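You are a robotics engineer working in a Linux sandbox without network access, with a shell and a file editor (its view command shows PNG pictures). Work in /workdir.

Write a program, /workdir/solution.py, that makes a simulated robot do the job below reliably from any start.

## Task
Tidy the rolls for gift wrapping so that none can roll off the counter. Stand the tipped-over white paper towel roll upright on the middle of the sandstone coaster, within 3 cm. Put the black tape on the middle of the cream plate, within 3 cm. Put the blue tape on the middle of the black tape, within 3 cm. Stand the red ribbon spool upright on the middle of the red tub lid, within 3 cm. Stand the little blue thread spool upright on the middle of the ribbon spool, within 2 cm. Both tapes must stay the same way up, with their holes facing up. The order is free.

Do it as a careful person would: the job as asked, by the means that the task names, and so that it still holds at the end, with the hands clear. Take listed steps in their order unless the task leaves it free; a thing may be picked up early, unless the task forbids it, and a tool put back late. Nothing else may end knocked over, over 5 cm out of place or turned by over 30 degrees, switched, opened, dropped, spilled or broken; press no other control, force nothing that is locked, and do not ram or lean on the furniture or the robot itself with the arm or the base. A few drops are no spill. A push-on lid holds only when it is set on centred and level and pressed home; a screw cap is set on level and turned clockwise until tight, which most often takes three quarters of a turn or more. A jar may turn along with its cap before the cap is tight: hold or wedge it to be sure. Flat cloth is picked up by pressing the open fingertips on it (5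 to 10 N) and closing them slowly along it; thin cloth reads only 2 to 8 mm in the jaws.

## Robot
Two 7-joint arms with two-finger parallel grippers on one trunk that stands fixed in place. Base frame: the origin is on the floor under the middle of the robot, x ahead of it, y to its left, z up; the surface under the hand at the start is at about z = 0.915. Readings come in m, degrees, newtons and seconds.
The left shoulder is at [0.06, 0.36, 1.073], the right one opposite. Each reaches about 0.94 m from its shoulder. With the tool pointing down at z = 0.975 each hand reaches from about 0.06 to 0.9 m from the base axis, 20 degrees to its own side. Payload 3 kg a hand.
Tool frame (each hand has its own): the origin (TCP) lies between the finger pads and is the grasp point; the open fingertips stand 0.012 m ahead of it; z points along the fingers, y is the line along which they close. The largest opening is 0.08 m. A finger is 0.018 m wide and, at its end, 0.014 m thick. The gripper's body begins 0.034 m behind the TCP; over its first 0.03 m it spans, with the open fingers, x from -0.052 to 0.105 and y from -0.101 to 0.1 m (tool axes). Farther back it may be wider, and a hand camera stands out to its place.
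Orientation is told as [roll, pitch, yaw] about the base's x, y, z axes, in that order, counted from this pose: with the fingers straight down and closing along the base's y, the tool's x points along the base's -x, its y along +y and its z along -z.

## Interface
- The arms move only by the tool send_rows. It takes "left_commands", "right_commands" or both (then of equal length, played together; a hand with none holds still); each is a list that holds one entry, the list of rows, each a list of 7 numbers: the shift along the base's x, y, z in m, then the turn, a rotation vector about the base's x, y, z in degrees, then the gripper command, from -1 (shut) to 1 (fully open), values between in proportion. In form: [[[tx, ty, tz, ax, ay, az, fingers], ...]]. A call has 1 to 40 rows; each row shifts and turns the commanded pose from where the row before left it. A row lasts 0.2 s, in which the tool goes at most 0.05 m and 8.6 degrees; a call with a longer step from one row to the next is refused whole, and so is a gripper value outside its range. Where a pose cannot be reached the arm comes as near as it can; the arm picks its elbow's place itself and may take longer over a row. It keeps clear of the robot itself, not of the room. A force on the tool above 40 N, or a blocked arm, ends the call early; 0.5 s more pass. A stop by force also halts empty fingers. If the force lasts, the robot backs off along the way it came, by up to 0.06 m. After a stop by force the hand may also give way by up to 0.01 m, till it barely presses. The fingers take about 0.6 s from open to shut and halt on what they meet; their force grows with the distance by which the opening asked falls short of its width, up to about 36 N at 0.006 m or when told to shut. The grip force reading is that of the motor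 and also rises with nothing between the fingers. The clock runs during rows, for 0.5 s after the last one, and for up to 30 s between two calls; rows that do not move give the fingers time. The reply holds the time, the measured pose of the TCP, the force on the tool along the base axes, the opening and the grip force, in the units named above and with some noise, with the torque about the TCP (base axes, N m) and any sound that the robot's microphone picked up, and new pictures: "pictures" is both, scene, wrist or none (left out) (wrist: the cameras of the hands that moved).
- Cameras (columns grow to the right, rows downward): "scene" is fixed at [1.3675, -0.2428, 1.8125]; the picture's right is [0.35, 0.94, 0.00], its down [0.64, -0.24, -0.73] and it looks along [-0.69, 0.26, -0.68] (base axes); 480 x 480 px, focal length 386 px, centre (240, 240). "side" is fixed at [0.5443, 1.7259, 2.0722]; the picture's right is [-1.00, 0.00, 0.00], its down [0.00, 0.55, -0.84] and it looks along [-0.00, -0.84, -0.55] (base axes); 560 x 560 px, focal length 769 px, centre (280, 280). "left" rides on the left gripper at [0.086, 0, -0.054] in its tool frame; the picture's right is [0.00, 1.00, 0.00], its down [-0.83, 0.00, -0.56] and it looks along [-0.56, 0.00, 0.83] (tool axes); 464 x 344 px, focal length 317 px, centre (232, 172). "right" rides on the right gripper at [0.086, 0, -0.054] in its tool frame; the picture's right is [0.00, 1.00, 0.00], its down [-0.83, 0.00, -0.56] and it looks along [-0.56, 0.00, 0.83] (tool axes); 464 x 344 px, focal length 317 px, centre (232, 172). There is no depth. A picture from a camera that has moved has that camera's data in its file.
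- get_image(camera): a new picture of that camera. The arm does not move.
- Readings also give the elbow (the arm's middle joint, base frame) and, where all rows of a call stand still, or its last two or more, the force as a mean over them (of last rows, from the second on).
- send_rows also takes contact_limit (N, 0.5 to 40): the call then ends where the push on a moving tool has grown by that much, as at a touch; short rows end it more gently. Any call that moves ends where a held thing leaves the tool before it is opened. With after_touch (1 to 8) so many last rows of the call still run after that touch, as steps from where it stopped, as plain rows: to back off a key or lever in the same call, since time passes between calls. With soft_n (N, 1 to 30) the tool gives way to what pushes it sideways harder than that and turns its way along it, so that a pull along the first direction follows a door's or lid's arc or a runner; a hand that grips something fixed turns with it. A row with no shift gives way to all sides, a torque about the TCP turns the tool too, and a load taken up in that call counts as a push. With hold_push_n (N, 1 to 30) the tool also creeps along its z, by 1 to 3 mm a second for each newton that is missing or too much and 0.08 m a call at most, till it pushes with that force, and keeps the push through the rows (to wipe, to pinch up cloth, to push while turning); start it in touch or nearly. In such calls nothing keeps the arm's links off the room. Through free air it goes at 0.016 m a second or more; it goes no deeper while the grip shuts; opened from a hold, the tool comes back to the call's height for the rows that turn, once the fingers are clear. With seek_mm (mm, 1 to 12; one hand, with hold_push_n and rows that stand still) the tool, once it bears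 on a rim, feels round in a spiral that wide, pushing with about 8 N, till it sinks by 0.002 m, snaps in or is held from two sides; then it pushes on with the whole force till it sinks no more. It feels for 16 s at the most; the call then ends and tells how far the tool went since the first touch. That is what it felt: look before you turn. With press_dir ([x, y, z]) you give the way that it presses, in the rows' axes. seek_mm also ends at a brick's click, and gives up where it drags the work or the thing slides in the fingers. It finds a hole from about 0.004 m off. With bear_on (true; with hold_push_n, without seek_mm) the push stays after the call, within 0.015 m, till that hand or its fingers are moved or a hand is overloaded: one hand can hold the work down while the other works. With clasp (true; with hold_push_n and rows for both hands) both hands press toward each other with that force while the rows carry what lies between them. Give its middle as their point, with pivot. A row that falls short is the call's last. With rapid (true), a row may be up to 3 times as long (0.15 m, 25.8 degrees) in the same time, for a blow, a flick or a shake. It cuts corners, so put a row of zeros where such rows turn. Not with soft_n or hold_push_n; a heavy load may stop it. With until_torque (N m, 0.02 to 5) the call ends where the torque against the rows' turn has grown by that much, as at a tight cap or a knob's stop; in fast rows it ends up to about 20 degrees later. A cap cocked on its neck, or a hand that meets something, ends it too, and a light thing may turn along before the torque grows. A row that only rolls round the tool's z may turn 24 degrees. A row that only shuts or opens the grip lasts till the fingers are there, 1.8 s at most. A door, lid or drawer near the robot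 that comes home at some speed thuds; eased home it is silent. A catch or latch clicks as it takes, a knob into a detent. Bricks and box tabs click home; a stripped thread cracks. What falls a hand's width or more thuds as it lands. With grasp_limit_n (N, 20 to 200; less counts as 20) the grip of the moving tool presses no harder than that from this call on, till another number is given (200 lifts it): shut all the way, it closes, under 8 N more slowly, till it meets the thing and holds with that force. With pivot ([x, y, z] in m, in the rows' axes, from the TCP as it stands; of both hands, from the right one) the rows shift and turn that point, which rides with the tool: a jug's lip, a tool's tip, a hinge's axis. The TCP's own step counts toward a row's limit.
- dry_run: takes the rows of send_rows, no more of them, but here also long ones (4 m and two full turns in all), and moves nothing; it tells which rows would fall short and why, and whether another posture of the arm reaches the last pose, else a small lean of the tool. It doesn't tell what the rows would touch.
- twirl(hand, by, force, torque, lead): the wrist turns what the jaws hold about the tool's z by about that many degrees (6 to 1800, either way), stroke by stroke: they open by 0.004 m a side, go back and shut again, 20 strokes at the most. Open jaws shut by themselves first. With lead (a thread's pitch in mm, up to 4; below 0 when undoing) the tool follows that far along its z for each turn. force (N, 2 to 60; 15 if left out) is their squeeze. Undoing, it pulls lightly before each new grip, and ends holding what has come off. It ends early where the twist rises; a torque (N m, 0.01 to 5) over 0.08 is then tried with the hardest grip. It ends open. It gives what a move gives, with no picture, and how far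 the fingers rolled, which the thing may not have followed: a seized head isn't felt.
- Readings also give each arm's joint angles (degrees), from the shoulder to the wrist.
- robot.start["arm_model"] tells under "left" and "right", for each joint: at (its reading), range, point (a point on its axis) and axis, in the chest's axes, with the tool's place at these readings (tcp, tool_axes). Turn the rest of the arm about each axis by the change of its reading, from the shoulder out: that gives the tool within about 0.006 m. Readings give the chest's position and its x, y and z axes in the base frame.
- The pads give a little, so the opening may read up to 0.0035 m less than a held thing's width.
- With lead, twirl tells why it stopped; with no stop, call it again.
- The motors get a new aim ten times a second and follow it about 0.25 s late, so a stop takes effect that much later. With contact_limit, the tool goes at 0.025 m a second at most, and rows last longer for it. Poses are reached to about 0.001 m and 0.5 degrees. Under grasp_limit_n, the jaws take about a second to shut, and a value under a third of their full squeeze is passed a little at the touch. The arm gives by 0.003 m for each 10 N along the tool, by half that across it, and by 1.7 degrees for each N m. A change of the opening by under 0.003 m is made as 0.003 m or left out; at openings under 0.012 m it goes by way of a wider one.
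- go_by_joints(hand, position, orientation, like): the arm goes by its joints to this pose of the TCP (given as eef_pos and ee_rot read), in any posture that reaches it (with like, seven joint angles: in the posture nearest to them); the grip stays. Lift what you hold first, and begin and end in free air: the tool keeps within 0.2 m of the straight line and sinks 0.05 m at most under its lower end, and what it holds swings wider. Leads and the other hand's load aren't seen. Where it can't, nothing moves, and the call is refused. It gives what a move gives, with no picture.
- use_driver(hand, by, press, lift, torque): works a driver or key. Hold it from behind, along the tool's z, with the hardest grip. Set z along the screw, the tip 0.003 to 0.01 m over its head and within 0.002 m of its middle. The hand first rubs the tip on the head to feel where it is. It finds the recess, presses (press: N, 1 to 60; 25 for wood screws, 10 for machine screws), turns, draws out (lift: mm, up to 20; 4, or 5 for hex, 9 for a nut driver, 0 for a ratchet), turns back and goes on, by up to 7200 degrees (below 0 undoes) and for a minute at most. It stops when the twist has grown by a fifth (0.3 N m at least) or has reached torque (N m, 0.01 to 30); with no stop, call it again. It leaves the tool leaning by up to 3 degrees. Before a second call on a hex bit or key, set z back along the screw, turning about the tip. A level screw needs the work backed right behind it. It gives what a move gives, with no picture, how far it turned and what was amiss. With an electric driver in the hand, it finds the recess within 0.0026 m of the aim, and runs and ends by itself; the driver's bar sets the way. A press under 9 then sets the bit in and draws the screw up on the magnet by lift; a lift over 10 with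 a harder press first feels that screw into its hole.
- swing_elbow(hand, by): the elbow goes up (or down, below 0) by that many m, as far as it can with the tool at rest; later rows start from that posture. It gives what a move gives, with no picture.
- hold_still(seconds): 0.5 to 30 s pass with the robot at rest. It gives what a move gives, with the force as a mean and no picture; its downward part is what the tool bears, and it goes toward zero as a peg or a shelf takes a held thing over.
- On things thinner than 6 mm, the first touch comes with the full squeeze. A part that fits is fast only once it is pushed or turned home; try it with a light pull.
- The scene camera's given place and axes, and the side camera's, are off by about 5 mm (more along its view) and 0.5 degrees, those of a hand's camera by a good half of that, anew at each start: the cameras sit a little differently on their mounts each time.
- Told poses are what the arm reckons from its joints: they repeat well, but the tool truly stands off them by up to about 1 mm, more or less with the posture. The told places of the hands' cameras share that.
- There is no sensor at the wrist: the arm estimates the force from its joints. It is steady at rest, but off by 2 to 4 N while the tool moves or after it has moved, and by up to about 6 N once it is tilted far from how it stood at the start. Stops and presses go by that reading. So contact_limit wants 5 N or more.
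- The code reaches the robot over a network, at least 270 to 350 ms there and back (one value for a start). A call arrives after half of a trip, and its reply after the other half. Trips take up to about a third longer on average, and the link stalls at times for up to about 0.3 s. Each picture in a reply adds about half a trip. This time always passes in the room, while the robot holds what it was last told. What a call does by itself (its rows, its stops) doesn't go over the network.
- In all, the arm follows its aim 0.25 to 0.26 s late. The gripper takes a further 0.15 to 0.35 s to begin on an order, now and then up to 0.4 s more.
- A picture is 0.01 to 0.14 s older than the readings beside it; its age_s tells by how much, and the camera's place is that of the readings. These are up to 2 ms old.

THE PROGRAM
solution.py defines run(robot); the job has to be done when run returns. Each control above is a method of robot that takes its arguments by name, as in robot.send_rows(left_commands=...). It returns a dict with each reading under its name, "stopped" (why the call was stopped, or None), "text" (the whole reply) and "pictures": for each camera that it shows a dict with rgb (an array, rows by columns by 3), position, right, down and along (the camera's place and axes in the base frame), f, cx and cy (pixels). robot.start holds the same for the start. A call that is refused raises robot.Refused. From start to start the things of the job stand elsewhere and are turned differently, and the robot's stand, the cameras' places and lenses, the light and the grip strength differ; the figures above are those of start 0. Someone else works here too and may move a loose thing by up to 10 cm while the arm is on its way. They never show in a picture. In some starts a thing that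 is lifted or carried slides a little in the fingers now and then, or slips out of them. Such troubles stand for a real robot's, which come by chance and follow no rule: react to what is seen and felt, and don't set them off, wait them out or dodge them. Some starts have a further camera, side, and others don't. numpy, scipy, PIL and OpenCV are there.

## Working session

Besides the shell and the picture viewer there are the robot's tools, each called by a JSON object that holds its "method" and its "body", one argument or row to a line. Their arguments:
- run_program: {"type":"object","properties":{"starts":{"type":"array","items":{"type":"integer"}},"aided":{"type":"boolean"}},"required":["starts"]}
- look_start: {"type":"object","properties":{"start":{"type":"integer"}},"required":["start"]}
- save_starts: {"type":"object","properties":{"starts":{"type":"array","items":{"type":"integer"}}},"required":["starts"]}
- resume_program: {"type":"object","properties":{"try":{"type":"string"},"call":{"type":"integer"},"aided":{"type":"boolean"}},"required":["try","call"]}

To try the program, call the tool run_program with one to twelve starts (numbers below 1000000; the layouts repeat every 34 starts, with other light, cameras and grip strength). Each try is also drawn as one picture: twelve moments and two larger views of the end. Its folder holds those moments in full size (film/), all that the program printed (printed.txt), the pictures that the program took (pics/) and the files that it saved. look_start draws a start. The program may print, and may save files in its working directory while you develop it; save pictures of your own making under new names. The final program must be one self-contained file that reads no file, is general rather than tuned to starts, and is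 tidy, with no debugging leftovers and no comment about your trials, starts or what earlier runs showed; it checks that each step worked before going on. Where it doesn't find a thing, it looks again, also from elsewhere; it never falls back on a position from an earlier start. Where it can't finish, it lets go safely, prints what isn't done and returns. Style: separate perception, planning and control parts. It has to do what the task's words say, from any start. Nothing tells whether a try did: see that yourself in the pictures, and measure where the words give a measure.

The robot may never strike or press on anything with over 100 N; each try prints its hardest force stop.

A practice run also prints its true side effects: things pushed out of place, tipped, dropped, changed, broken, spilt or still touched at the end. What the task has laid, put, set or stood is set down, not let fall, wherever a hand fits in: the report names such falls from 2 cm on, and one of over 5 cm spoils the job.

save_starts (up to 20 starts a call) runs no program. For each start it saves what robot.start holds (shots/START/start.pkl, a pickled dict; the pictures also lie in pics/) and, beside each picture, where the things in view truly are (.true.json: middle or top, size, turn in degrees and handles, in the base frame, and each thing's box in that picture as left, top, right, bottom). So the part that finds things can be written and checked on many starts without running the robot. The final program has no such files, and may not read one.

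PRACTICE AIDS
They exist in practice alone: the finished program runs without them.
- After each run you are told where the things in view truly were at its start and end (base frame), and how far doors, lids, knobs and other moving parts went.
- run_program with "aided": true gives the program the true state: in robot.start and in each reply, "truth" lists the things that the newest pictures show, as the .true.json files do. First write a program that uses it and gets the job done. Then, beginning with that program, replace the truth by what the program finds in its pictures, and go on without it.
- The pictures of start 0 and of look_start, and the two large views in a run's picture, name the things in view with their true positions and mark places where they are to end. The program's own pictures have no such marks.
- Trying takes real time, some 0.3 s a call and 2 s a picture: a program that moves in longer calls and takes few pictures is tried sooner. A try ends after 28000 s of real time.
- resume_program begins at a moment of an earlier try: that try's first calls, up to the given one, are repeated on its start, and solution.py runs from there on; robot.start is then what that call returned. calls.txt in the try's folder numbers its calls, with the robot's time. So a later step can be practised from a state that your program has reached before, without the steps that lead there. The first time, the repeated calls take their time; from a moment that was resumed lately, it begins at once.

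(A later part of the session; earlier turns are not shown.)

```bash
cd /workdir && cat src/e_arm.py src/f_plan.py
```

```text
# ======================================================================================
# Planning: the arm and the room round it
# ======================================================================================

FULL_OPENING = 0.08
CAMERA_PLACE = np.array([0.086, 0., -0.054])
CAMERA_LEAN = 34.

# Balls (x, y, z, radius) in the tool frame that cover the palm, the camera and the last links.
HAND_BALLS = np.array(
    [[0, y, z, 0.031] for y in (-0.075, -0.038, 0, 0.038, 0.075) for z in (-0.064, -0.088)]
    + [[0, y, -0.048, 0.018] for y in (-0.09, 0.09)]
    + [[0, y, -0.135, 0.03] for y in (-0.07, 0.07)]
    + [[0, 0, z, 0.048] for z in (-0.135, -0.175, -0.215, -0.26)]
    + [[0.094, 0, -0.065, 0.025], [0.055, 0, -0.085, 0.022], [-0.038, 0, -0.062, 0.022]])
# Balls (back from the wrist, sideways along its axis, radius) that cover the forearm.
FOREARM_BALLS = ((0, 0.015, 0.056), (0, -0.075, 0.056), (0.07, -0.085, 0.04), (0.12, -0.075, 0.04),
                 (0.17, -0.045, 0.052), (0.23, 0, 0.063), (0.29, 0, 0.063), (0.34, 0, 0.063))


def finger_balls(opening):
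    return np.array([[0, side * (opening / 2 + out), z, radius] for side in (-1, 1)
                     for out, z, radius in ((0.007, 0.002, 0.011), (0.013, -0.022, 0.014))])


class Arm:
    """One arm's kinematics, for many postures at once. Joint angles are in radians."""

    def __init__(self, model, chest, chest_axes):
        self.at, self.limits = np.radians(model['at']), np.radians(model['range'])
        self.points = np.array(model['point']) @ chest_axes + chest
        self.axes = unit(np.array(model['axis']) @ chest_axes)
        self.tcp = np.array(model['tcp']) @ chest_axes + chest
        self.tool = Rotation.from_matrix((np.array(model['tool_axes']) @ chest_axes).T).as_matrix()
        self.shoulder = self.points[1]
        self.mirror = np.sign(self.axes[4] @ (self.points[3] - self.points[4]))
        self.skews = np.array([np.cross(np.eye(3), axis) for axis in self.axes])

    def forward(self, q):
        """The TCP's places, the tool's axes, and a point on and the direction of each joint."""
        angles = (q - self.at)[..., None, None]
        turns = np.eye(3) + np.sin(angles) * self.skews + (1 - np.cos(angles)) * (self.skews @ self.skews)
        R, shift = np.broadcast_to(np.eye(3), turns[:, 0].shape), 0
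        points, axes = np.empty((2, len(q), 7, 3))
        for j in range(7):
            points[:, j], axes[:, j] = R @ self.points[j] + shift, R @ self.axes[j]
            R = R @ turns[:, j]
            shift = points[:, j] - R @ self.points[j]
        return R @ self.tcp + shift, R @ self.tool, points, axes

    def follow(self, q, places, turns):
        """The postures along paths of the tool, by least joint motion, and how far each misses."""
        postures, misses = [], []
        for place, axes_wanted in zip(places.swapaxes(0, 1), turns.swapaxes(0, 1)):
            for attempt in range(3):
                p, R, points, axes = self.forward(q)
                error = np.c_[place - p, 0.15 * np.cross(R, axes_wanted, axis=1).sum(axis=2)]
                if attempt < 2:
                    J = np.concatenate([np.cross(axes, p[:, None] - points), 0.3 * axes], axis=2)
                    pull = np.linalg.solve(J.swapaxes(1, 2) @ J + 1e-4 * np.eye(6), error[..., None])
                    q = q + np.clip((J @ pull)[..., 0], -0.6, 0.6)
            postures.append(q)
            misses.append(np.linalg.norm(error, axis=1))
        return np.stack(postures, axis=1), np.stack(misses, axis=1)

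    def strain(self, q):
        """The cost of postures near a joint's limit or near full stretch."""
        room = np.degrees(np.minimum(q - self.limits[:, 0], self.limits[:, 1] - q))
        room[..., 3] = np.minimum(room[..., 3], np.degrees(q[..., 3]) - 28)
        beyond = 2 - room.min(axis=-1)
        return 6 * np.sum(np.maximum(0, 1 - room / 14) ** 2, axis=-1) + (BARRED + 50 * beyond) * (beyond > 0)

    def balls(self, q, opening):
        """The centres (postures by balls by 3) and radii of balls that cover the arm and the hand."""
        p, R, points, axes = self.forward(q)
        tool = np.r_[finger_balls(opening), HAND_BALLS]
        shoulder, upper, elbow, wrist = (points[:, j] for j in (1, 2, 3, 4))
        arm = [((shoulder + upper) / 2, 0.07), (upper, 0.07)]
        arm += [(elbow + side * axes[:, 3], 0.064) for side in (-0.05, 0.05)]
        arm += [(wrist + self.mirror * (back * axes[:, 4] + side * axes[:, 5]), radius)
                for back, side, radius in FOREARM_BALLS]
        centres = np.concatenate([p[:, None] + tool[:, :3] @ R.swapaxes(1, 2),
                                  np.stack([centre for centre, _ in arm], axis=1)], axis=1)
        return centres, np.r_[tool[:, 3], [radius for _, radius in arm]]


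def distance_from(thing, points):
    """How far the points are from the thing; below zero inside it. The lid includes its tub."""
    centre, radius, half = thing.centre, thing.kind.radius, thing.kind.height / 2
    if thing.kind is LID:
        centre, radius, half = centre - UP * TUB_HEIGHT / 2, 1.2 * radius, half + TUB_HEIGHT / 2
    offsets = points - centre
    along = offsets @ thing.axis
    out = np.sqrt(np.maximum(dot(offsets, offsets) - along ** 2, 0)) - radius
    along = np.abs(along) - half
    return np.hypot(np.maximum(out, 0), np.maximum(along, 0)) + np.minimum(np.maximum(out, along), 0)


class Clutter:
    """Distances from what the relief holds."""

    def __init__(self, relief):
        self.relief, cell = relief, relief.grid.cell
        taken = np.arange(0.5, 42)[None, None] * cell < relief.heights[..., None]
        self.field = (ndimage.distance_transform_edt(~taken).astype(np.float32)
                      - ndimage.distance_transform_edt(taken).astype(np.float32) + (taken - np.float32(0.5))) * cell

    def distance(self, points):
        grid = self.relief.grid
        index = np.concatenate([grid.index(points), (points[..., 2:] - COUNTER_Z) / grid.cell - 0.5], -1)
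        return ndimage.map_coordinates(self.field, np.moveaxis(index, -1, 0), order=1, mode='nearest')

    def height(self, points):
        index = np.moveaxis(self.relief.grid.index(points), -1, 0)
        return ndimage.map_coordinates(self.relief.heights, index, order=0, mode='nearest')


def closeness(gaps, wanted, weight, least):
    """The cost of coming nearer than wanted; nearer than `least` is barred."""
    gaps = gaps.min(axis=-1)
    return weight * np.maximum(0, 1 - gaps / wanted) ** 2 + BARRED * (gaps < least)


def near_arm(points, radii, centres, sizes):
    """The cost of having balls near to those of the other arm."""
    gaps = [(np.sqrt(dot(points - centre, points - centre)) - radii).min(axis=-1) - size
            for centre, size in zip(centres, sizes)]
    return closeness(np.stack(gaps, axis=-1), 0.14, 20, 0.04)


# ======================================================================================
# Planning: grasps, set-downs, routes and viewpoints
# ======================================================================================

YAWS = [turn(UP, yaw) for yaw in range(0, 360, 15)]
LIFT = 0.05
SAG = 0.033    # how far a load can slide down in the jaws and still hang in them


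@dataclass(frozen=True, eq=False)
class Grasp:
    """A pose in which the jaws can shut on a thing, and from how far back they look at it first."""
    pose: Pose
    cost: float
    look_from: float = 0.10
    pause_at: float = 0.045

    def back(self, by):
        return backed(self.pose, by)

    def following(self, before, after):
        """The same grasp on a thing that has shifted or, lying, has turned a little."""
        angle = (bearing(after.axis) - bearing(before.axis) + 90) % 180 - 90 if before.lean > 55 else 0.
        spin = turn(UP, angle)
        return replace(self, pose=Pose(after.centre + spin @ (self.pose.p - before.centre), spin @ self.pose.R))


def clear_opening(kind):
    """How wide the jaws open to come to a thing or to leave it."""
    return 0.054 if kind.core else min(FULL_OPENING, 2 * kind.radius + 0.03)


def backed(pose, by):
    return pose.shifted(-by * pose.R[:, 2])


def tool_axes(closing, down, tilt):
    """Axes that close along one direction and point along another, tilted to raise the camera."""
    return np.c_[np.cross(closing, down), closing, down] @ turn([0, 1, 0], tilt)


def grasps_of(thing, shoulder):
    """A tape is pinched by its wall; the spools and the roll are taken across their bodies."""
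    kind = thing.kind
    axis = thing.axis * (1 if thing.axis[2] >= 0 else -1)
    if thing.lean < 55:
        a, b = across(axis)
        rays = [np.cos(angle) * a + np.sin(angle) * b for angle in np.radians(range(0, 360, 20))]
        if kind.core:
            grip = thing.centre + axis * 0.005
            return [Grasp(Pose(grip + ray * (kind.radius - 0.0095), tool_axes(side * ray, -axis, tilt)),
                          abs(tilt) / 12)
                    for ray in rays for side in (-1, 1) for tilt in (-15, 0, 20)]
        grip = thing.centre + axis * (kind.height / 2 - (0.022 if kind is ROLL else 0.013))
        return [Grasp(Pose(grip, tool_axes(ray, -axis, tilt)), abs(tilt) / 25)
                for ray in rays for tilt in (-20, -10, 0, 12, 24, 34)]
    if kind.core:
        return []
    closing = unit(np.cross(axis, UP))
    down = np.cross(axis, closing)
    if kind is ROLL:
        grips = {along: thing.centre + along * axis - 0.006 * down for along in np.arange(-0.1, 0.11, 0.02)}
        return [Grasp(Pose(grip, tool_axes(side * closing, down, tilt)),
                      abs(tilt) / 12 + (along / 0.04) ** 2 + 20 * (abs(along) > 0.09),
                      np.interp(gap(grip, shoulder), (0.78, 0.84), (0.17, 0.08)), 0.06)
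                for side in (-1, 1) for tilt in (-12, -6, 0, 6, 12) for along, grip in grips.items()]
    turns = [(tool_axes(side * closing, down, tilt), along) for side in (-1, 1)
             for tilt in (-34, -28, -20, -10, 20, 35, 45) for along in (-0.006, 0, 0.006)]
    turns += [(tool_axes(side * axis, down, tilt), 0) for side in (-1, 1) for tilt in (-20, 0, 20, 35)]
    return [Grasp(Pose(thing.centre + along * axis - 0.22 * kind.radius * R[:, 2], R), abs(along) / 0.002,
                  0.10, 0.03 + kind.radius) for R, along in turns]


def rested_on(pose, load, seat, axis=None):
    """The pose in which the load rests on the seat, with its axis turned the shortest way.

    Unless an axis is given, the load stands or lies, whichever it is nearer to.
    """
    now = pose.R @ load.axis
    if axis is None:
        axis = unit(now * (UP if load.out_of_tool(pose).lean < 55 else 1 - UP))
    lever = np.cross(now, axis)
    R = turn(unit(lever), np.degrees(np.arctan2(np.linalg.norm(lever), now @ axis))) @ pose.R
    return Pose(seat + UP * replace(load, axis=axis).half_height - R @ load.centre, R)


def set_downs(pose, load, seat, as_it_is=False):
    """The poses in which a load can be let go: upright, or else lying if it lies in the jaws."""
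    axes = [None] if as_it_is or load.out_of_tool(pose).lean < 55 else [UP, -UP]
    options = [rested_on(pose, load, seat, axis) for axis in axes]
    return [Pose(seat + spin @ (option.p - seat), spin @ option.R)
            for option in options if option.R[2, 2] < 0.25 for spin in YAWS]


def ways_between(start, goal, laden):
    """Paths that rise, pass a waypoint between start and goal, and come down again."""
    shift, swing = start.step_to(goal)
    angle, aside = np.linalg.norm(swing), np.cross(UP, unit(shift * [1, 1, 0]))
    turned = [angle / 2] + ([angle / 2 - 180] + [0.] * laden) * int(angle > 50)
    late = 1 - 0.2 / (gap(start.p, goal.p) + 1e-6)
    parts = (0.5, late) if laden and shift[2] > 0.03 and late > 0.55 else (0.5,)
    low, high = sorted((start.p[2], goal.p[2]))
    paths = []
    for floor, rise, detour, by, part in itertools.product(
            (low, high), (0., 0.04, 0.09, 0.15, 0.22, 0.3), (0., -0.1, 0.1, -0.22, 0.22), turned, parts):
        level = floor + rise
        first, last = (pose.at_height(max(level, pose.p[2])) for pose in (start, goal))
        middle = start.p + part * shift + detour * aside
        middle[2] = level if laden else (first.p[2] + last.p[2]) / 2
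        firsts = [first] + [start.shifted(UP * 0.03)] * int(laden and level > start.p[2] + 0.08)
        paths += [[start, first, Pose(middle, turn(unit(swing), by) @ start.R), last, goal] for first in firsts]
    return paths


def surface(load):
    """Points on a held thing, in the tool frame."""
    rims = load.rims(count=8)
    parts = np.linspace(0, 1, 2 + int(load.kind.height / 0.06))
    return np.concatenate([rims[:8] + part * (rims[8:] - rims[:8]) for part in parts])


def along_paths(paths, steps):
    """Places and tool axes along paths (equally long lists of poses), so many for each leg."""
    P = np.array([[pose.p for pose in path] for path in paths])
    R = np.array([[pose.R for pose in path] for path in paths])
    places, turns = [], []
    for leg, count in enumerate(steps):
        swing = Rotation.from_matrix(R[:, leg + 1] @ R[:, leg].swapaxes(1, 2)).as_rotvec()
        for part in np.arange(1, count + 1) / count:
            places.append(P[:, leg] + part * (P[:, leg + 1] - P[:, leg]))
            turns.append(Rotation.from_rotvec(part * swing).as_matrix() @ R[:, leg])
    return np.stack(places, axis=1), np.stack(turns, axis=1)


@dataclass(frozen=True, eq=False)
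class Plan:
    """How one hand takes a thing and where it lets go of it."""
    cost: float
    hand: str
    grasp: Grasp
    release: Pose


class Planner:
    """Chooses among ways to move by playing them through on the arms' models."""

    def __init__(self, rig, clutter, things):
        self.rig, self.clutter, self.things = rig, clutter, things

    def crowding(self, hand, points, radii, ignore=()):
        """The cost of having these balls (any shape by balls by 3) near to anything."""
        room = self.clutter.distance(points) - radii
        cost = closeness(room, 0.035, 6, -0.022) + 3000 * np.clip(0.006 - room.min(axis=-1), 0, 0.03)
        cost += closeness(points[..., 2] - COUNTER_Z - radii, 0.012, 1, -0.001)
        gaps = [(distance_from(thing, points) - radii).min(axis=-1)
                for thing in [*self.things.values(), self.rig.held(other(hand))]
                if thing and thing.kind not in ignore]
        cost += closeness(np.stack(gaps, axis=-1), 0.025, 5, -0.002) if gaps else 0
        return cost + near_arm(points, radii, *self.rig.balls(other(hand)))

    def danger_below(self, points, goal):
        """How bad it would be if a load slipped here: over clutter, other things or the edge."""
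        danger = (self.clutter.height(points) > 0.03) + 2 * ramp(self.clutter.relief.front - points[..., 0], -0.02, 0.02)
        for thing in self.things.values():
            if gap(thing.centre, goal) > thing.kind.radius:
                danger += distance_from(thing, points * [1, 1, 0] + UP * thing.centre[2]) < 0.01
        return danger

    def floor_under(self, thing):
        """The height of the highest seat under the thing's middle."""
        return max([COUNTER_Z] + [base.seat[2] for base in self.things.values()
                                  if base.kind is not thing.kind and gap(base.centre, thing.centre) < base.kind.radius])

    def posture_cost(self, hand, q, opening, ignore=()):
        """The cost of the arm's being in these postures (any shape by 7)."""
        arm, flat = self.rig.arms[hand], q.reshape(-1, 7)
        parts = [self.crowding(hand, *arm.balls(part, opening), ignore)
                 for part in np.array_split(flat, len(flat) // 1500 + 1)]
        return np.concatenate(parts).reshape(q.shape[:-1]) + arm.strain(q)

    def reach(self, hand, q, paths, steps, checked, opening, ignore=()):
        """The end postures of paths, and their cost by the last `checked` steps.

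        The way there is left to `route`, which may also turn the wrist the other way round.
        """
        arm = self.rig.arms[hand]
        start = np.broadcast_to(q, (len(paths), 7))
        postures, misses = arm.follow(start, *along_paths(paths, steps))
        low, high = arm.limits[6]
        rolled = postures[:, -checked:].copy()
        rolled[..., 6] -= 2 * np.pi * np.round((rolled[:, -1:, 6] - (low + high) / 2) / (2 * np.pi))
        postures[..., 6] = (low + high) / 2
        cost = (np.minimum(0.5 * arm.strain(postures).max(axis=1), 25)
                + BARRED * (misses[:, -checked:].max(axis=1) > 0.003)
                + 0.4 * np.linalg.norm(rolled[:, -1] - start, axis=1))
        hopeful = cost < max(BARRED / 2, cost.min() + 1)
        cost[hopeful] += self.posture_cost(hand, rolled[hopeful], opening, ignore).max(axis=1)
        cost[~hopeful] += BARRED
        return rolled, cost

    def route(self, hand, goal, opening, load=None, start=None, q=None):
        """The cheapest way to a pose: (cost, waypoints, end posture). A load is carried low."""
        start = start or self.rig.pose(hand)
        q = self.rig.posture(hand) if q is None else q
        paths, ignore = ways_between(start, goal, bool(load)), (load.kind,) if load else ()
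        places, turns = along_paths([[start] + path for path in paths], (1, 3, 9, 9, 3))
        postures, misses = self.rig.arms[hand].follow(np.tile(q, (len(paths), 1)), places, turns)
        costs = self.posture_cost(hand, postures, opening, ignore) + BARRED * (misses > 0.006)
        lengths = np.linalg.norm(np.diff(places, axis=1), axis=2)
        total = 2 * lengths.sum(axis=1) + 0.3 * np.linalg.norm(np.diff(postures, axis=1), axis=2).sum(axis=1)
        if load:
            points = places[:, :, None] + surface(load) @ turns.swapaxes(2, 3)
            costs += self.crowding(hand, points, 0.003, ignore)
            costs += np.minimum(self.crowding(hand, points - SAG * UP, 0, ignore), 30)
            danger = self.danger_below(points, goal.to_base(load.centre))
            fall = points[..., 2].min(axis=2) - COUNTER_Z + 0.15 * (danger.max(axis=2) + danger.mean(axis=2))
            total += 40 * np.sum(fall[:, 1:] * (lengths + 0.005), axis=1)
        # Where the hand is now cannot be helped: at first, only what gets worse counts.
        costs = np.maximum(costs - costs[:, :1] * np.interp(np.arange(costs.shape[1]), (7, 9), (1, 0)), 0)
        total += costs.max(axis=1) + costs.mean(axis=1)
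        best = np.argmin(total)
        return total[best], paths[best][1:], postures[best, -1]

    def retreat(self, hand, by):
        """Where an empty hand can draw back to by about this much, or None."""
        pose = self.rig.pose(hand)
        inward = unit(self.rig.arms[hand].shoulder - pose.p)
        goals = [backed(pose, by), backed(pose, by / 2).shifted(UP * by), pose.shifted(UP * by),
                 pose.shifted((UP / 2 + inward) * by)]
        _, costs = self.reach(hand, self.rig.posture(hand), [[pose, goal] for goal in goals], (2,), 2,
                              self.rig.opening(hand))
        return goals[np.argmin(costs + [0, 2, 4, 3])] if costs.min() < BARRED else None

    def releases(self, hand, grips, seat, opening, as_it_is):
        """For (pose, posture, load) in `grips`, rows of (cost, index of the grip, release)."""
        options = [(index, release) for index, (pose, _, load) in enumerate(grips)
                   for release in set_downs(pose, load, seat, as_it_is)]
        if not options:
            return []
        paths = [[grips[index][0], release.shifted(UP * LIFT), release, backed(release, 0.08)]
                 for index, release in options]
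        starts = np.array([grips[index][1] for index, _ in options])
        _, costs = self.reach(hand, starts, paths, (8, 1, 2), 4, opening, (grips[0][2].kind,))
        return [(cost, *option) for cost, option in zip(costs, options)]

    def best_release(self, hand, seat, as_it_is=False):
        """Where to let go of what the hand holds: (cost, release, waypoints to just above it)."""
        load = self.rig.loads[hand]
        options = self.releases(hand, [(self.rig.pose(hand), self.rig.posture(hand), load)], seat,
                                clear_opening(load.kind), as_it_is)
        tried = [(2 * BARRED, None, None)]
        for cost, _, release in sorted(options, key=lambda option: option[0])[:5]:
            way_cost, way, _ = self.route(hand, release.shifted(UP * LIFT), self.rig.opening(hand), load)
            tried.append((cost + way_cost, release, way))
        return min(tried, key=lambda option: option[0])

    def transfer(self, thing, seat, as_it_is=False):
        """The best plan for taking a thing and standing it on the seat, or None."""
        options = []
        for hand in HANDS:
            grasps = grasps_of(thing, self.rig.arms[hand].shoulder)
            if not grasps:
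                return None
            start, opening = self.rig.pose(hand), clear_opening(thing.kind)
            paths = [[start, grasp.back(grasp.look_from), grasp.back(grasp.pause_at), grasp.pose]
                     for grasp in grasps]
            postures, costs = self.reach(hand, self.rig.posture(hand), paths, (10, 1, 1), 3, opening, (thing.kind,))
            costs += [grasp.cost for grasp in grasps]
            kept = [k for k in np.argsort(costs)[:60] if costs[k] < BARRED]
            grips = [(grasps[k].pose, postures[k, -1], thing.into_tool(grasps[k].pose)) for k in kept]
            for cost, index, release in self.releases(hand, grips, seat, opening, as_it_is):
                k = kept[index]
                top_heavy = max(0., seat[2] + thing.kind.height / 2 - release.p[2]) / 0.01
                options.append(Plan(cost + costs[k] + top_heavy, hand, grasps[k], release))
        plans = []
        for plan in sorted(options, key=lambda plan: plan.cost)[:12]:
            if plan.cost < BARRED and sum(known.cost < BARRED for known in plans) < 3:
                plans.append(replace(plan, cost=plan.cost + self.ways_cost(plan, thing)))
        return min((plan for plan in plans if plan.cost < BARRED), key=lambda plan: plan.cost, default=None)

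    def ways_cost(self, plan, thing):
        """The cost of a plan's two routes: to the thing, and with it to its place."""
        grasp, hand = plan.grasp, plan.hand
        above, lifted = grasp.back(grasp.look_from), grasp.pose.shifted(UP * LIFT)
        cost, _, q = self.route(hand, above, clear_opening(thing.kind))
        postures, _ = self.rig.arms[hand].follow(q[None], *along_paths([[above, grasp.pose, lifted]], (3, 1)))
        return cost + self.route(hand, plan.release.shifted(UP * LIFT), 2 * thing.kind.radius * (not thing.kind.core),
                                 thing.into_tool(grasp.pose), lifted, postures[0, -1])[0]

    def viewpoint(self, hand, target, seen_from=()):
        """A pose from which this hand's camera sees the target, or None.

        It leaves the other hand room to draw back, and keeps away from places tried before.
        """
        poses = []
        for x, y, z in itertools.product(np.arange(0.28, 0.9, 0.12), np.arange(-0.16, 0.72, 0.12), (1.36, 1.48)):
            eye = np.array([x, SIDE[hand] * y, z])
            ray = unit(target.centre - eye)
            for roll in range(0, 360, 60):
                R = tool_axes(turn(ray, roll) @ unit(np.cross(UP, ray) + [0, 1e-6, 0]), ray, CAMERA_LEAN)
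                if R[2, 2] < -0.75 and np.linalg.norm(target.centre - eye) < 0.9:
                    poses.append(Pose(eye - R @ CAMERA_PLACE, R))
        if not poses:
            return None
        start = self.rig.pose(hand)
        ends, cost = self.reach(hand, self.rig.posture(hand), [[start, pose] for pose in poses], (10,), 1, FULL_OPENING)
        eyes = np.array([pose.to_base(CAMERA_PLACE) for pose in poses])
        rims = target.rims(count=6)
        sight = rims + np.linspace(0.12, 0.9, 16)[:, None, None] * (eyes[:, None, None] - rims)
        hidden = self.clutter.distance(sight) < -0.01
        centres, sizes = self.rig.balls(other(hand))
        cost += near_arm(*self.rig.arms[hand].balls(ends[:, 0], FULL_OPENING),
                         centres - 0.1 * self.rig.pose(other(hand)).R[:, 2], sizes)
        for centre, size in zip(centres, sizes):
            hidden |= dot(sight - centre, sight - centre) < size ** 2
        distances = np.linalg.norm(eyes - target.centre, axis=1)
        slants = np.linalg.norm((eyes - target.centre)[:, :2], axis=1) / distances
        cost += 25 * hidden.any(axis=1).mean(axis=1) + 15 * distances + 20 * np.maximum(0, 0.35 - slants)
        for origin in seen_from:
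            cost += 80 * np.maximum(0, 0.3 - np.linalg.norm(eyes - origin, axis=1))
        return next((poses[k] for k in np.argsort(cost)[:4]
                     if cost[k] < BARRED and self.route(hand, poses[k], FULL_OPENING)[0] < BARRED), None)

    def free_spots(self, kind, near):
        """A few places on the open counter where a thing can be stood for a while, best first."""
        relief = self.clutter.relief
        inland = ndimage.distance_transform_edt(ndimage.binary_closing(relief.counter)) * relief.grid.cell
        spots = relief.grid.place(np.argwhere(inland > kind.radius + 0.02))
        spots = np.c_[spots, np.full(len(spots), COUNTER_Z)]
        gaps = [distance_from(thing, spots + 0.02 * UP) for thing in self.things.values() if thing.kind is not kind]
        room = np.min(gaps + [self.clutter.distance(spots + 0.02 * UP) - 0.03], axis=0) - kind.radius
        cost = (np.linalg.norm(spots - near, axis=1) + 4 * np.maximum(0, 0.08 - room)
                + 2 * np.maximum(0, spots[:, 0] - 0.65) + BARRED * (room < 0.02))
        chosen = []
        while len(chosen) < 3 and len(cost) and cost.min() < BARRED:
            chosen.append(spots[np.argmin(cost)])
            cost[np.linalg.norm(spots - chosen[-1], axis=1) < 0.12] = BARRED
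        return chosen
```

```bash
cd /workdir && cat src/g_rig.py src/h_job.py
```

```text
# ======================================================================================
# Control: moving the arms and the jaws
# ======================================================================================

class Setback(Exception):
    """A step did not work out; the job looks again and starts the step anew."""


class Rig:
    """The robot, with its last readings and what each hand holds (in its tool frame)."""
    FREE, LADEN, CAREFUL = (0.04, 7.), (0.026, 5.5), (0.015, 3.)

    def __init__(self, robot):
        self.robot, self.reading = robot, robot.start
        chest = np.array(robot.start['chest position']), np.array(robot.start['chest axes'])
        self.arms = {hand: Arm(robot.start['arm_model'][hand], *chest) for hand in HANDS}
        self.jaws = dict.fromkeys(HANDS, FULL_OPENING)
        self.loads = dict.fromkeys(HANDS)

    def pose(self, hand):
        return Pose.from_reading(self.reading[f'{hand}_eef_pos'], self.reading[f'{hand}_ee_rot'])

    def posture(self, hand):
        return np.radians(self.reading[f'{hand}_joint angles'])

    def opening(self, hand):
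        return self.reading[f'{hand}_grip_width']

    def held(self, hand):
        """What this hand holds, in the base frame, or None."""
        return self.loads[hand] and self.loads[hand].out_of_tool(self.pose(hand))

    def balls(self, hand):
        (centres,), radii = self.arms[hand].balls(self.posture(hand)[None], self.opening(hand))
        return centres, radii

    def row(self, hand, shift=(0, 0, 0), swing=(0, 0, 0)):
        return [float(value) for value in (*shift, *swing, 2 * self.jaws[hand] / FULL_OPENING - 1)]

    def rows(self, hand, waypoints, pace, least=0):
        rows = []
        for a, b in zip([self.pose(hand)] + waypoints, waypoints):
            shift, swing = a.step_to(b)
            need = max(np.linalg.norm(shift) / pace[0], np.linalg.norm(swing) / pace[1])
            count = max(least, int(np.ceil(need)) if need > 0.01 else 0)
            rows += [self.row(hand, shift / count, swing / count) for _ in range(count)]
        return rows

    def send(self, commands, **options):
        """Play rows for one hand or both. Returns why they were stopped, or None."""
        for first in range(0, max(map(len, commands.values())), 40):
            self.reading = self.robot.send_rows(
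                **{f'{hand}_commands': [rows[first:first + 40]] for hand, rows in commands.items()}, **options)
            if self.reading['stopped']:
                return self.reading['stopped']
        return None

    def move(self, hand, waypoints, pace=None):
        """Move through free air, and make sure of having arrived with the load still in hand."""
        pace = pace or (self.LADEN if self.loads[hand] else self.FREE)
        stopped = self.send({hand: self.rows(hand, waypoints, pace)})
        self.check_load(hand)
        shift, swing = self.pose(hand).step_to(waypoints[-1])
        if stopped or np.linalg.norm(shift) > 0.015 or np.linalg.norm(swing) > 6:
            raise Setback(f'the {hand} hand did not arrive ({stopped or "out of reach"})')

    def move_both(self, goals):
        count = max(len(self.rows(hand, [goal], self.FREE)) for hand, goal in goals.items())
        return self.send({hand: self.rows(hand, [goal], self.FREE, count) for hand, goal in goals.items()})

    def feel(self, hand, goal, force):
        """Move gently to the goal or to a touch. Returns whether it was a touch."""
        stopped = self.send({hand: self.rows(hand, [goal], (0.004, 2.))}, contact_limit=force)
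        self.check_load(hand)
        return bool(stopped)

    def set_jaws(self, hand, opening):
        self.jaws[hand] = opening
        self.send({hand: [self.row(hand)]})

    def fits(self, hand, load):
        """Whether the jaws stand as far apart as this load is wide between them."""
        kind = load.kind
        width = kind.radius - kind.core + 0.003 if kind.core else 2 * (kind.wound_radius or kind.radius)
        width = kind.height if abs(load.axis[1]) > 0.7 else width
        return -0.3 * width - 0.002 < self.opening(hand) - width < 0.007

    def is_empty(self, hand):
        return self.opening(hand) < 0.004

    def check_load(self, hand):
        load = self.loads[hand]
        if load and ('left the tool' in str(self.reading['stopped']) or self.is_empty(hand)):
            raise Setback(f'the {load.kind.name} slipped')

    def raise_elbow(self, hand):
        try:
            self.reading = self.robot.swing_elbow(hand=hand, by=0.3)
        except self.robot.Refused:
            pass


# ======================================================================================
# The job
# ======================================================================================

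@dataclass(frozen=True)
class Step:
    kind: Kind
    base: Kind
    tolerance: float

    def __str__(self):
        return f'the {self.kind.name} upright on the middle of the {self.base.name}'


PILES = ((Step(BLACK_TAPE, PLATE, 0.03), Step(BLUE_TAPE, BLACK_TAPE, 0.03)),
         (Step(RIBBON, LID, 0.03), Step(THREAD, RIBBON, 0.02)),
         (Step(ROLL, COASTER, 0.03),))
STEPS = sum(PILES, ())
ATTEMPTS = 8

# Poses (x, y, z, pitch, yaw) of the left hand; the right hand takes their mirror images.
SURVEY = ((0.44, 0.21, 1.40, 20, -10), (0.43, 0.58, 1.40, 20, 0), (0.58, 0.64, 1.36, 15, -65),
          (0.77, 0.58, 1.34, 38, -145), (0.79, 0.28, 1.35, 38, -172), (0.60, 0.42, 1.36, 10, -110),
          (0.56, 0.22, 1.36, 5, -30))
REST = (0.40, 0.52, 1.36, 10, 0)
COUNTER_MIDDLE, COUNTER_EXTENT = np.array([0.62, 0., COUNTER_Z]), (0.42, 0.8)


def mirrored(hand, x, y, z, pitch, yaw):
    return Pose.from_reading([x, SIDE[hand] * y, z], [0, pitch, SIDE[hand] * yaw])


class Job:
    def __init__(self, robot):
        self.rig = Rig(robot)
        self.cameras, self.scene = Cameras(self.rig), Scene(self.rig)
        self.things, self.lost = self.scene.things, self.scene.lost
        self.planner, self.dropped = None, set()

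    # ---- Looking -----------------------------------------------------------------------

    def sweep(self, take):
        """Shots of the whole counter, taken with both hands well above everything on it."""
        self.rig.move_both({hand: self.rig.pose(hand).at_height(1.35) for hand in HANDS})
        shots = []
        for pose in SURVEY:
            self.rig.move_both({hand: mirrored(hand, *pose) for hand in HANDS})
            shots += [take(hand) for hand in HANDS]
        self.rig.move_both({hand: mirrored(hand, *REST) for hand in HANDS})
        for hand in HANDS:
            self.rig.raise_elbow(hand)
        return shots + [take(camera) for camera in self.cameras.fixed]

    def survey(self):
        shots = self.cameras.calibrated(self.sweep(self.cameras.raw))
        from_hands = [shot for shot in shots if shot.camera in HANDS]
        for kind in (PLATE, COASTER, LID) + MOVABLE:
            self.scene.find(kind, from_hands, COUNTER_MIDDLE, COUNTER_EXTENT)
        self.planner = Planner(self.rig, Clutter(Relief(shots, self.things.values())), self.things)

    def turn_to(self, target, hands=HANDS, seen_from=()):
        """Point the camera of the nearer of these hands at the target. Returns that hand, in a list."""
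        for hand in sorted(hands, key=lambda hand: -SIDE[hand] * target.centre[1]):
            pose = self.planner.viewpoint(hand, target, seen_from)
            if pose:
                self.go(hand, pose)
                return [hand]
        return []

    def find_again(self, kind):
        """Look for a thing from several sides of where it should be, and then everywhere."""
        shots, found = [], None
        if kind in self.things:
            spot = self.things[kind]
            for extent in (None, 0.16, 0.32):
                shots += self.cameras.take(self.turn_to(spot, seen_from=[shot.origin for shot in shots]))
                if extent and (found := self.scene.find(kind, shots, spot.centre, extent)):
                    break
        if not found:
            self.rest()
            shots += self.sweep(self.cameras.take_one)
            if not self.scene.find(kind, shots, COUNTER_MIDDLE, COUNTER_EXTENT):
                raise Setback(f'the {kind.name} is nowhere to be seen')
        self.scene.look_closely(kind, shots)

    def sight(self, kind, cameras):
        """Where a thing is now, or None. If it has moved, it is followed for as long as it still does."""
        misses = 0
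        for _ in range(8):
            before = self.things[kind]
            seen = self.scene.track(kind, self.cameras.take(cameras))
            misses += not seen
            if misses > 1 or seen and gap(seen.centre, before.centre) < 0.006:
                break
        return seen

    def still_at(self, base, seat, watcher):
        """Whether the base under a load is where it was. If it is hidden, the free hand looks again."""
        seen = self.sight(base, self.cameras.names)
        if not seen:
            self.turn_to(self.things[base], [watcher], [self.rig.pose(watcher).to_base(CAMERA_PLACE)])
            seen = self.sight(base, self.cameras.names)
        if not seen:
            raise Setback(f'the {base.name} is not where it was')
        return gap(seen.seat, seat) < 0.012

    # ---- Moving ------------------------------------------------------------------------

    def go(self, hand, pose):
        cost, waypoints, _ = self.planner.route(hand, pose, FULL_OPENING)
        if cost > BARRED:
            raise Setback(f'the {hand} hand has no clear way')
        self.rig.move(hand, waypoints)

    def rest(self, hands=HANDS):
        for hand in sorted(hands, key=lambda hand: -self.rig.pose(hand).p[2]):
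            pose = mirrored(hand, *REST)
            if np.linalg.norm(self.rig.pose(hand).p - pose.p) > 0.02:
                self.rig.move(hand, self.planner.route(hand, pose, FULL_OPENING)[1])
                self.rig.raise_elbow(hand)

    def pick(self, hand, kind, grasp):
        rig, planned = self.rig, self.things[kind]
        rig.jaws[hand] = clear_opening(kind)
        self.go(hand, grasp.back(grasp.look_from))
        for distance in (grasp.pause_at, grasp.pause_at - 0.008):
            seen = self.sight(kind, [hand] + self.cameras.fixed * (kind is ROLL))
            aimed = grasp.following(planned, seen or planned)
            shift, swing = grasp.pose.step_to(aimed.pose)
            if not seen or np.linalg.norm(shift) > 0.015 or np.linalg.norm(swing) > 8:
                rig.move(hand, [grasp.back(grasp.look_from)])
                raise Setback(f'the {kind.name} is not where it was')
            rig.move(hand, [aimed.back(distance)], rig.CAREFUL)
        blocked = rig.feel(hand, aimed.pose, 8) and np.linalg.norm(rig.pose(hand).p - aimed.pose.p) > 0.005
        if not blocked:
            rig.set_jaws(hand, 0.)
        load = self.things[kind].into_tool(rig.pose(hand))
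        if blocked or not rig.fits(hand, load):
            self.lost.add(kind)
            rig.set_jaws(hand, clear_opening(kind))
            rig.move(hand, [aimed.back(grasp.look_from)], rig.CAREFUL)
            raise Setback(f'the jaws did not get hold of the {kind.name}')
        rig.loads[hand] = load
        del self.things[kind]
        rig.move(hand, [rig.pose(hand).shifted(UP * LIFT)], rig.CAREFUL)

    def carry(self, hand, seat, as_it_is=False):
        """Bring the load to a little above the seat. Returns False if there is no way."""
        self.rest([other(hand)])
        cost, _, waypoints = self.planner.best_release(hand, seat, as_it_is)
        if cost > BARRED:
            return False
        self.rig.move(hand, waypoints)
        return True

    def over(self, hand, seat, height):
        """The hand's pose with the load at this height over the seat."""
        return rested_on(self.rig.pose(hand), self.rig.loads[hand], seat).shifted(UP * height)

    def straighten(self, hand, seat):
        """The roll falls over if it is let go aslant, so its lean in the jaws is measured."""
        held = self.rig.held(hand)
        for _ in range(3 if held.kind is ROLL and held.lean < 55 else 0):
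            load = self.scene.in_hand(hand, self.cameras.take(self.cameras.names))
            if not load:
                return
            self.rig.loads[hand] = load
            self.rig.move(hand, [self.over(hand, seat, LIFT)], self.rig.CAREFUL)

    def line_up(self, hand, base):
        """Bring the load close over the middle of the base, wherever that is by then."""
        for _ in range(4):
            seat = self.things[base].seat
            if not self.carry(hand, seat):
                raise Setback(f'the {base.name} cannot be reached with this grasp')
            self.turn_to(self.things[base], [other(hand)])
            self.straighten(hand, seat)
            if self.still_at(base, seat, other(hand)):
                self.rig.feel(hand, self.over(hand, seat, 0.018), 6)
                if self.still_at(base, seat, other(hand)):
                    return seat
                self.rig.move(hand, [self.over(hand, seat, LIFT)], self.rig.CAREFUL)
        raise Setback(f'the {base.name} keeps moving')

    def set_down(self, hand, seat):
        """Lower the load until it is felt to stand, let go and draw back."""
        rig, load, down = self.rig, self.rig.loads[hand], self.over(hand, seat, 0)
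        for _ in range(3):
            before = rig.pose(hand).p[2]
            if not rig.feel(hand, down.shifted(-UP * 0.016), 6):
                rig.move(hand, [down.shifted(UP * LIFT)], rig.CAREFUL)
                raise Setback(f'nothing was felt under the {load.kind.name}')
            height = rig.pose(hand).p[2]
            if height < down.p[2] + 0.003 or before - height < 0.003:
                break
        self.dropped.discard(load.kind)
        self.let_go(hand, load.out_of_tool(down))

    def let_go(self, hand, thing):
        """Open the jaws on the thing, which is then in doubt until it is seen, and draw back."""
        rig, kind = self.rig, thing.kind
        rig.loads[hand], self.things[kind] = None, thing
        self.lost.add(kind)
        rig.set_jaws(hand, clear_opening(kind))
        rig.move(hand, [backed(rig.pose(hand), 0.06)], rig.CAREFUL)
        if farther := self.planner.retreat(hand, 0.06):
            rig.move(hand, [farther], rig.LADEN)

    def spare_places(self, thing, near):
        """Pairs of a spot on the open counter and whether a lying thing is to stay lying there."""
        spots = self.planner.free_spots(thing.kind, near)
        return [(spot, as_it_is) for as_it_is in (False, True)[:1 + (thing.lean > 55)] for spot in spots]

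    def put_aside(self, hand, places=None):
        held = self.rig.held(hand)
        for spot, as_it_is in places or self.spare_places(held, held.centre):
            if self.carry(hand, spot, as_it_is):
                self.straighten(hand, spot)
                return self.set_down(hand, spot)
        raise Setback(f'there is no room for the {held.kind.name}')

    def lower_anywhere(self, hand):
        """Lower the load where it is until it is felt to rest on something."""
        held = self.rig.held(hand)
        self.rig.feel(hand, self.over(hand, np.r_[held.centre[:2], COUNTER_Z], -0.02), 6)
        self.dropped.add(held.kind)
        self.let_go(hand, self.rig.held(hand))

    def give_up_load(self, hand):
        """Open a hand whose load is gone. What fell has to be set down properly, wherever it landed."""
        held = self.rig.held(hand)
        self.dropped.add(held.kind)
        height = self.planner.floor_under(held) + held.half_height
        self.let_go(hand, replace(held, centre=np.r_[held.centre[:2], height]))

    def free_hands(self):
        """Leave no hand holding anything, nor shut after its load has slipped out."""
        for hand, way in itertools.product(HANDS, (self.put_aside, self.lower_anywhere, self.give_up_load)):
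            if self.rig.loads[hand]:
                self.rig.set_jaws(hand, 0.)
                self.guarded(self.give_up_load if self.rig.is_empty(hand) else way, hand)

    # ---- Deciding ----------------------------------------------------------------------

    def guarded(self, action, *arguments):
        """Run an action. Whatever goes wrong in it is told, and the job goes on from there."""
        try:
            action(*arguments)
        except Exception as trouble:
            print(f'{self.rig.reading["time_s"]:.0f} s: {trouble}')

    def done(self, step):
        thing, base = self.things.get(step.kind), self.things.get(step.base)
        return bool(thing and base and not self.lost & {step.kind, step.base} and thing.lean < 10
                    and rests_on(thing, base) and gap(thing.centre, base.centre) < 0.7 * step.tolerance)

    def in_the_way(self, step):
        """A thing that has to go first, because it lies on the one to be moved or on its place."""
        seat = self.things[step.base].seat
        goal = Thing(step.kind, seat + UP * step.kind.height / 2)
        blocking = self.scene.pile_on(self.things[step.kind]) + [
            thing for kind, thing in self.things.items() if kind in MOVABLE and kind not in (step.kind, step.base)
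            and thing.centre[2] > seat[2] and distance_from(goal, np.r_[thing.rims(), [thing.centre]]).min() < 0]
        return max(blocking, key=lambda thing: thing.centre[2], default=None)

    def move_aside(self, thing, toward):
        for place in self.spare_places(thing, toward):
            plan = self.planner.transfer(thing, *place)
            if plan:
                self.pick(plan.hand, thing.kind, plan.grasp)
                return self.put_aside(plan.hand, [place])
        raise Setback(f'there is no way to move the {thing.kind.name}')

    def attempt(self, step):
        for kind in (step.base, step.kind):
            if kind in self.lost:
                self.find_again(kind)
        if self.done(step) and step.kind not in self.dropped:
            return
        thing, base = self.things[step.kind], self.things[step.base]
        self.rest()
        blocker = self.in_the_way(step)
        if blocker:
            return self.move_aside(blocker, blocker.centre)
        plan = self.planner.transfer(thing, base.seat)
        if not plan:
            return self.move_aside(thing, (thing.centre + base.centre) / 2)
        self.pick(plan.hand, step.kind, plan.grasp)
        self.set_down(plan.hand, self.line_up(plan.hand, step.base))
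        self.scene.find(step.kind, self.cameras.take(HANDS), self.things[step.kind].centre, 0.05)

    def inspect(self):
        """Look at each finished pile once more, from the top down."""
        self.rest()
        for pile in PILES:
            steps = [step for step in pile if self.done(step)]
            if not steps:
                continue
            top = self.things[steps[-1].kind]
            shots = self.cameras.take(self.turn_to(top) + self.cameras.fixed)
            for step in steps:
                if step.kind.radius < 0.9 * step.base.radius:
                    self.scene.track(step.base, shots)
            self.scene.find(top.kind, shots, top.centre, 0.05)
        self.rest()

    def next_step(self, tries):
        """The first step that is not done, unless it or the one that it builds on was given up."""
        for pile in PILES:
            step = next((step for step in pile if not self.done(step)
                         or step.kind in self.dropped and tries[step] < ATTEMPTS / 2), None)
            if step and tries[step] < ATTEMPTS:
                return step
        return None

    def work(self):
        self.survey()
        tries, inspected = dict.fromkeys(STEPS, 0), False
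        while (step := self.next_step(tries)) or not inspected:
            inspected = step is None
            if step:
                tries[step] += 1
                self.guarded(self.attempt, step)
            else:
                self.guarded(self.inspect)
            self.free_hands()
        self.guarded(self.rest)


def run(robot):
    job = Job(robot)
    job.guarded(job.work)
    for step in STEPS:
        print(f'{"Done" if job.done(step) else "NOT done"}: {step}')
```

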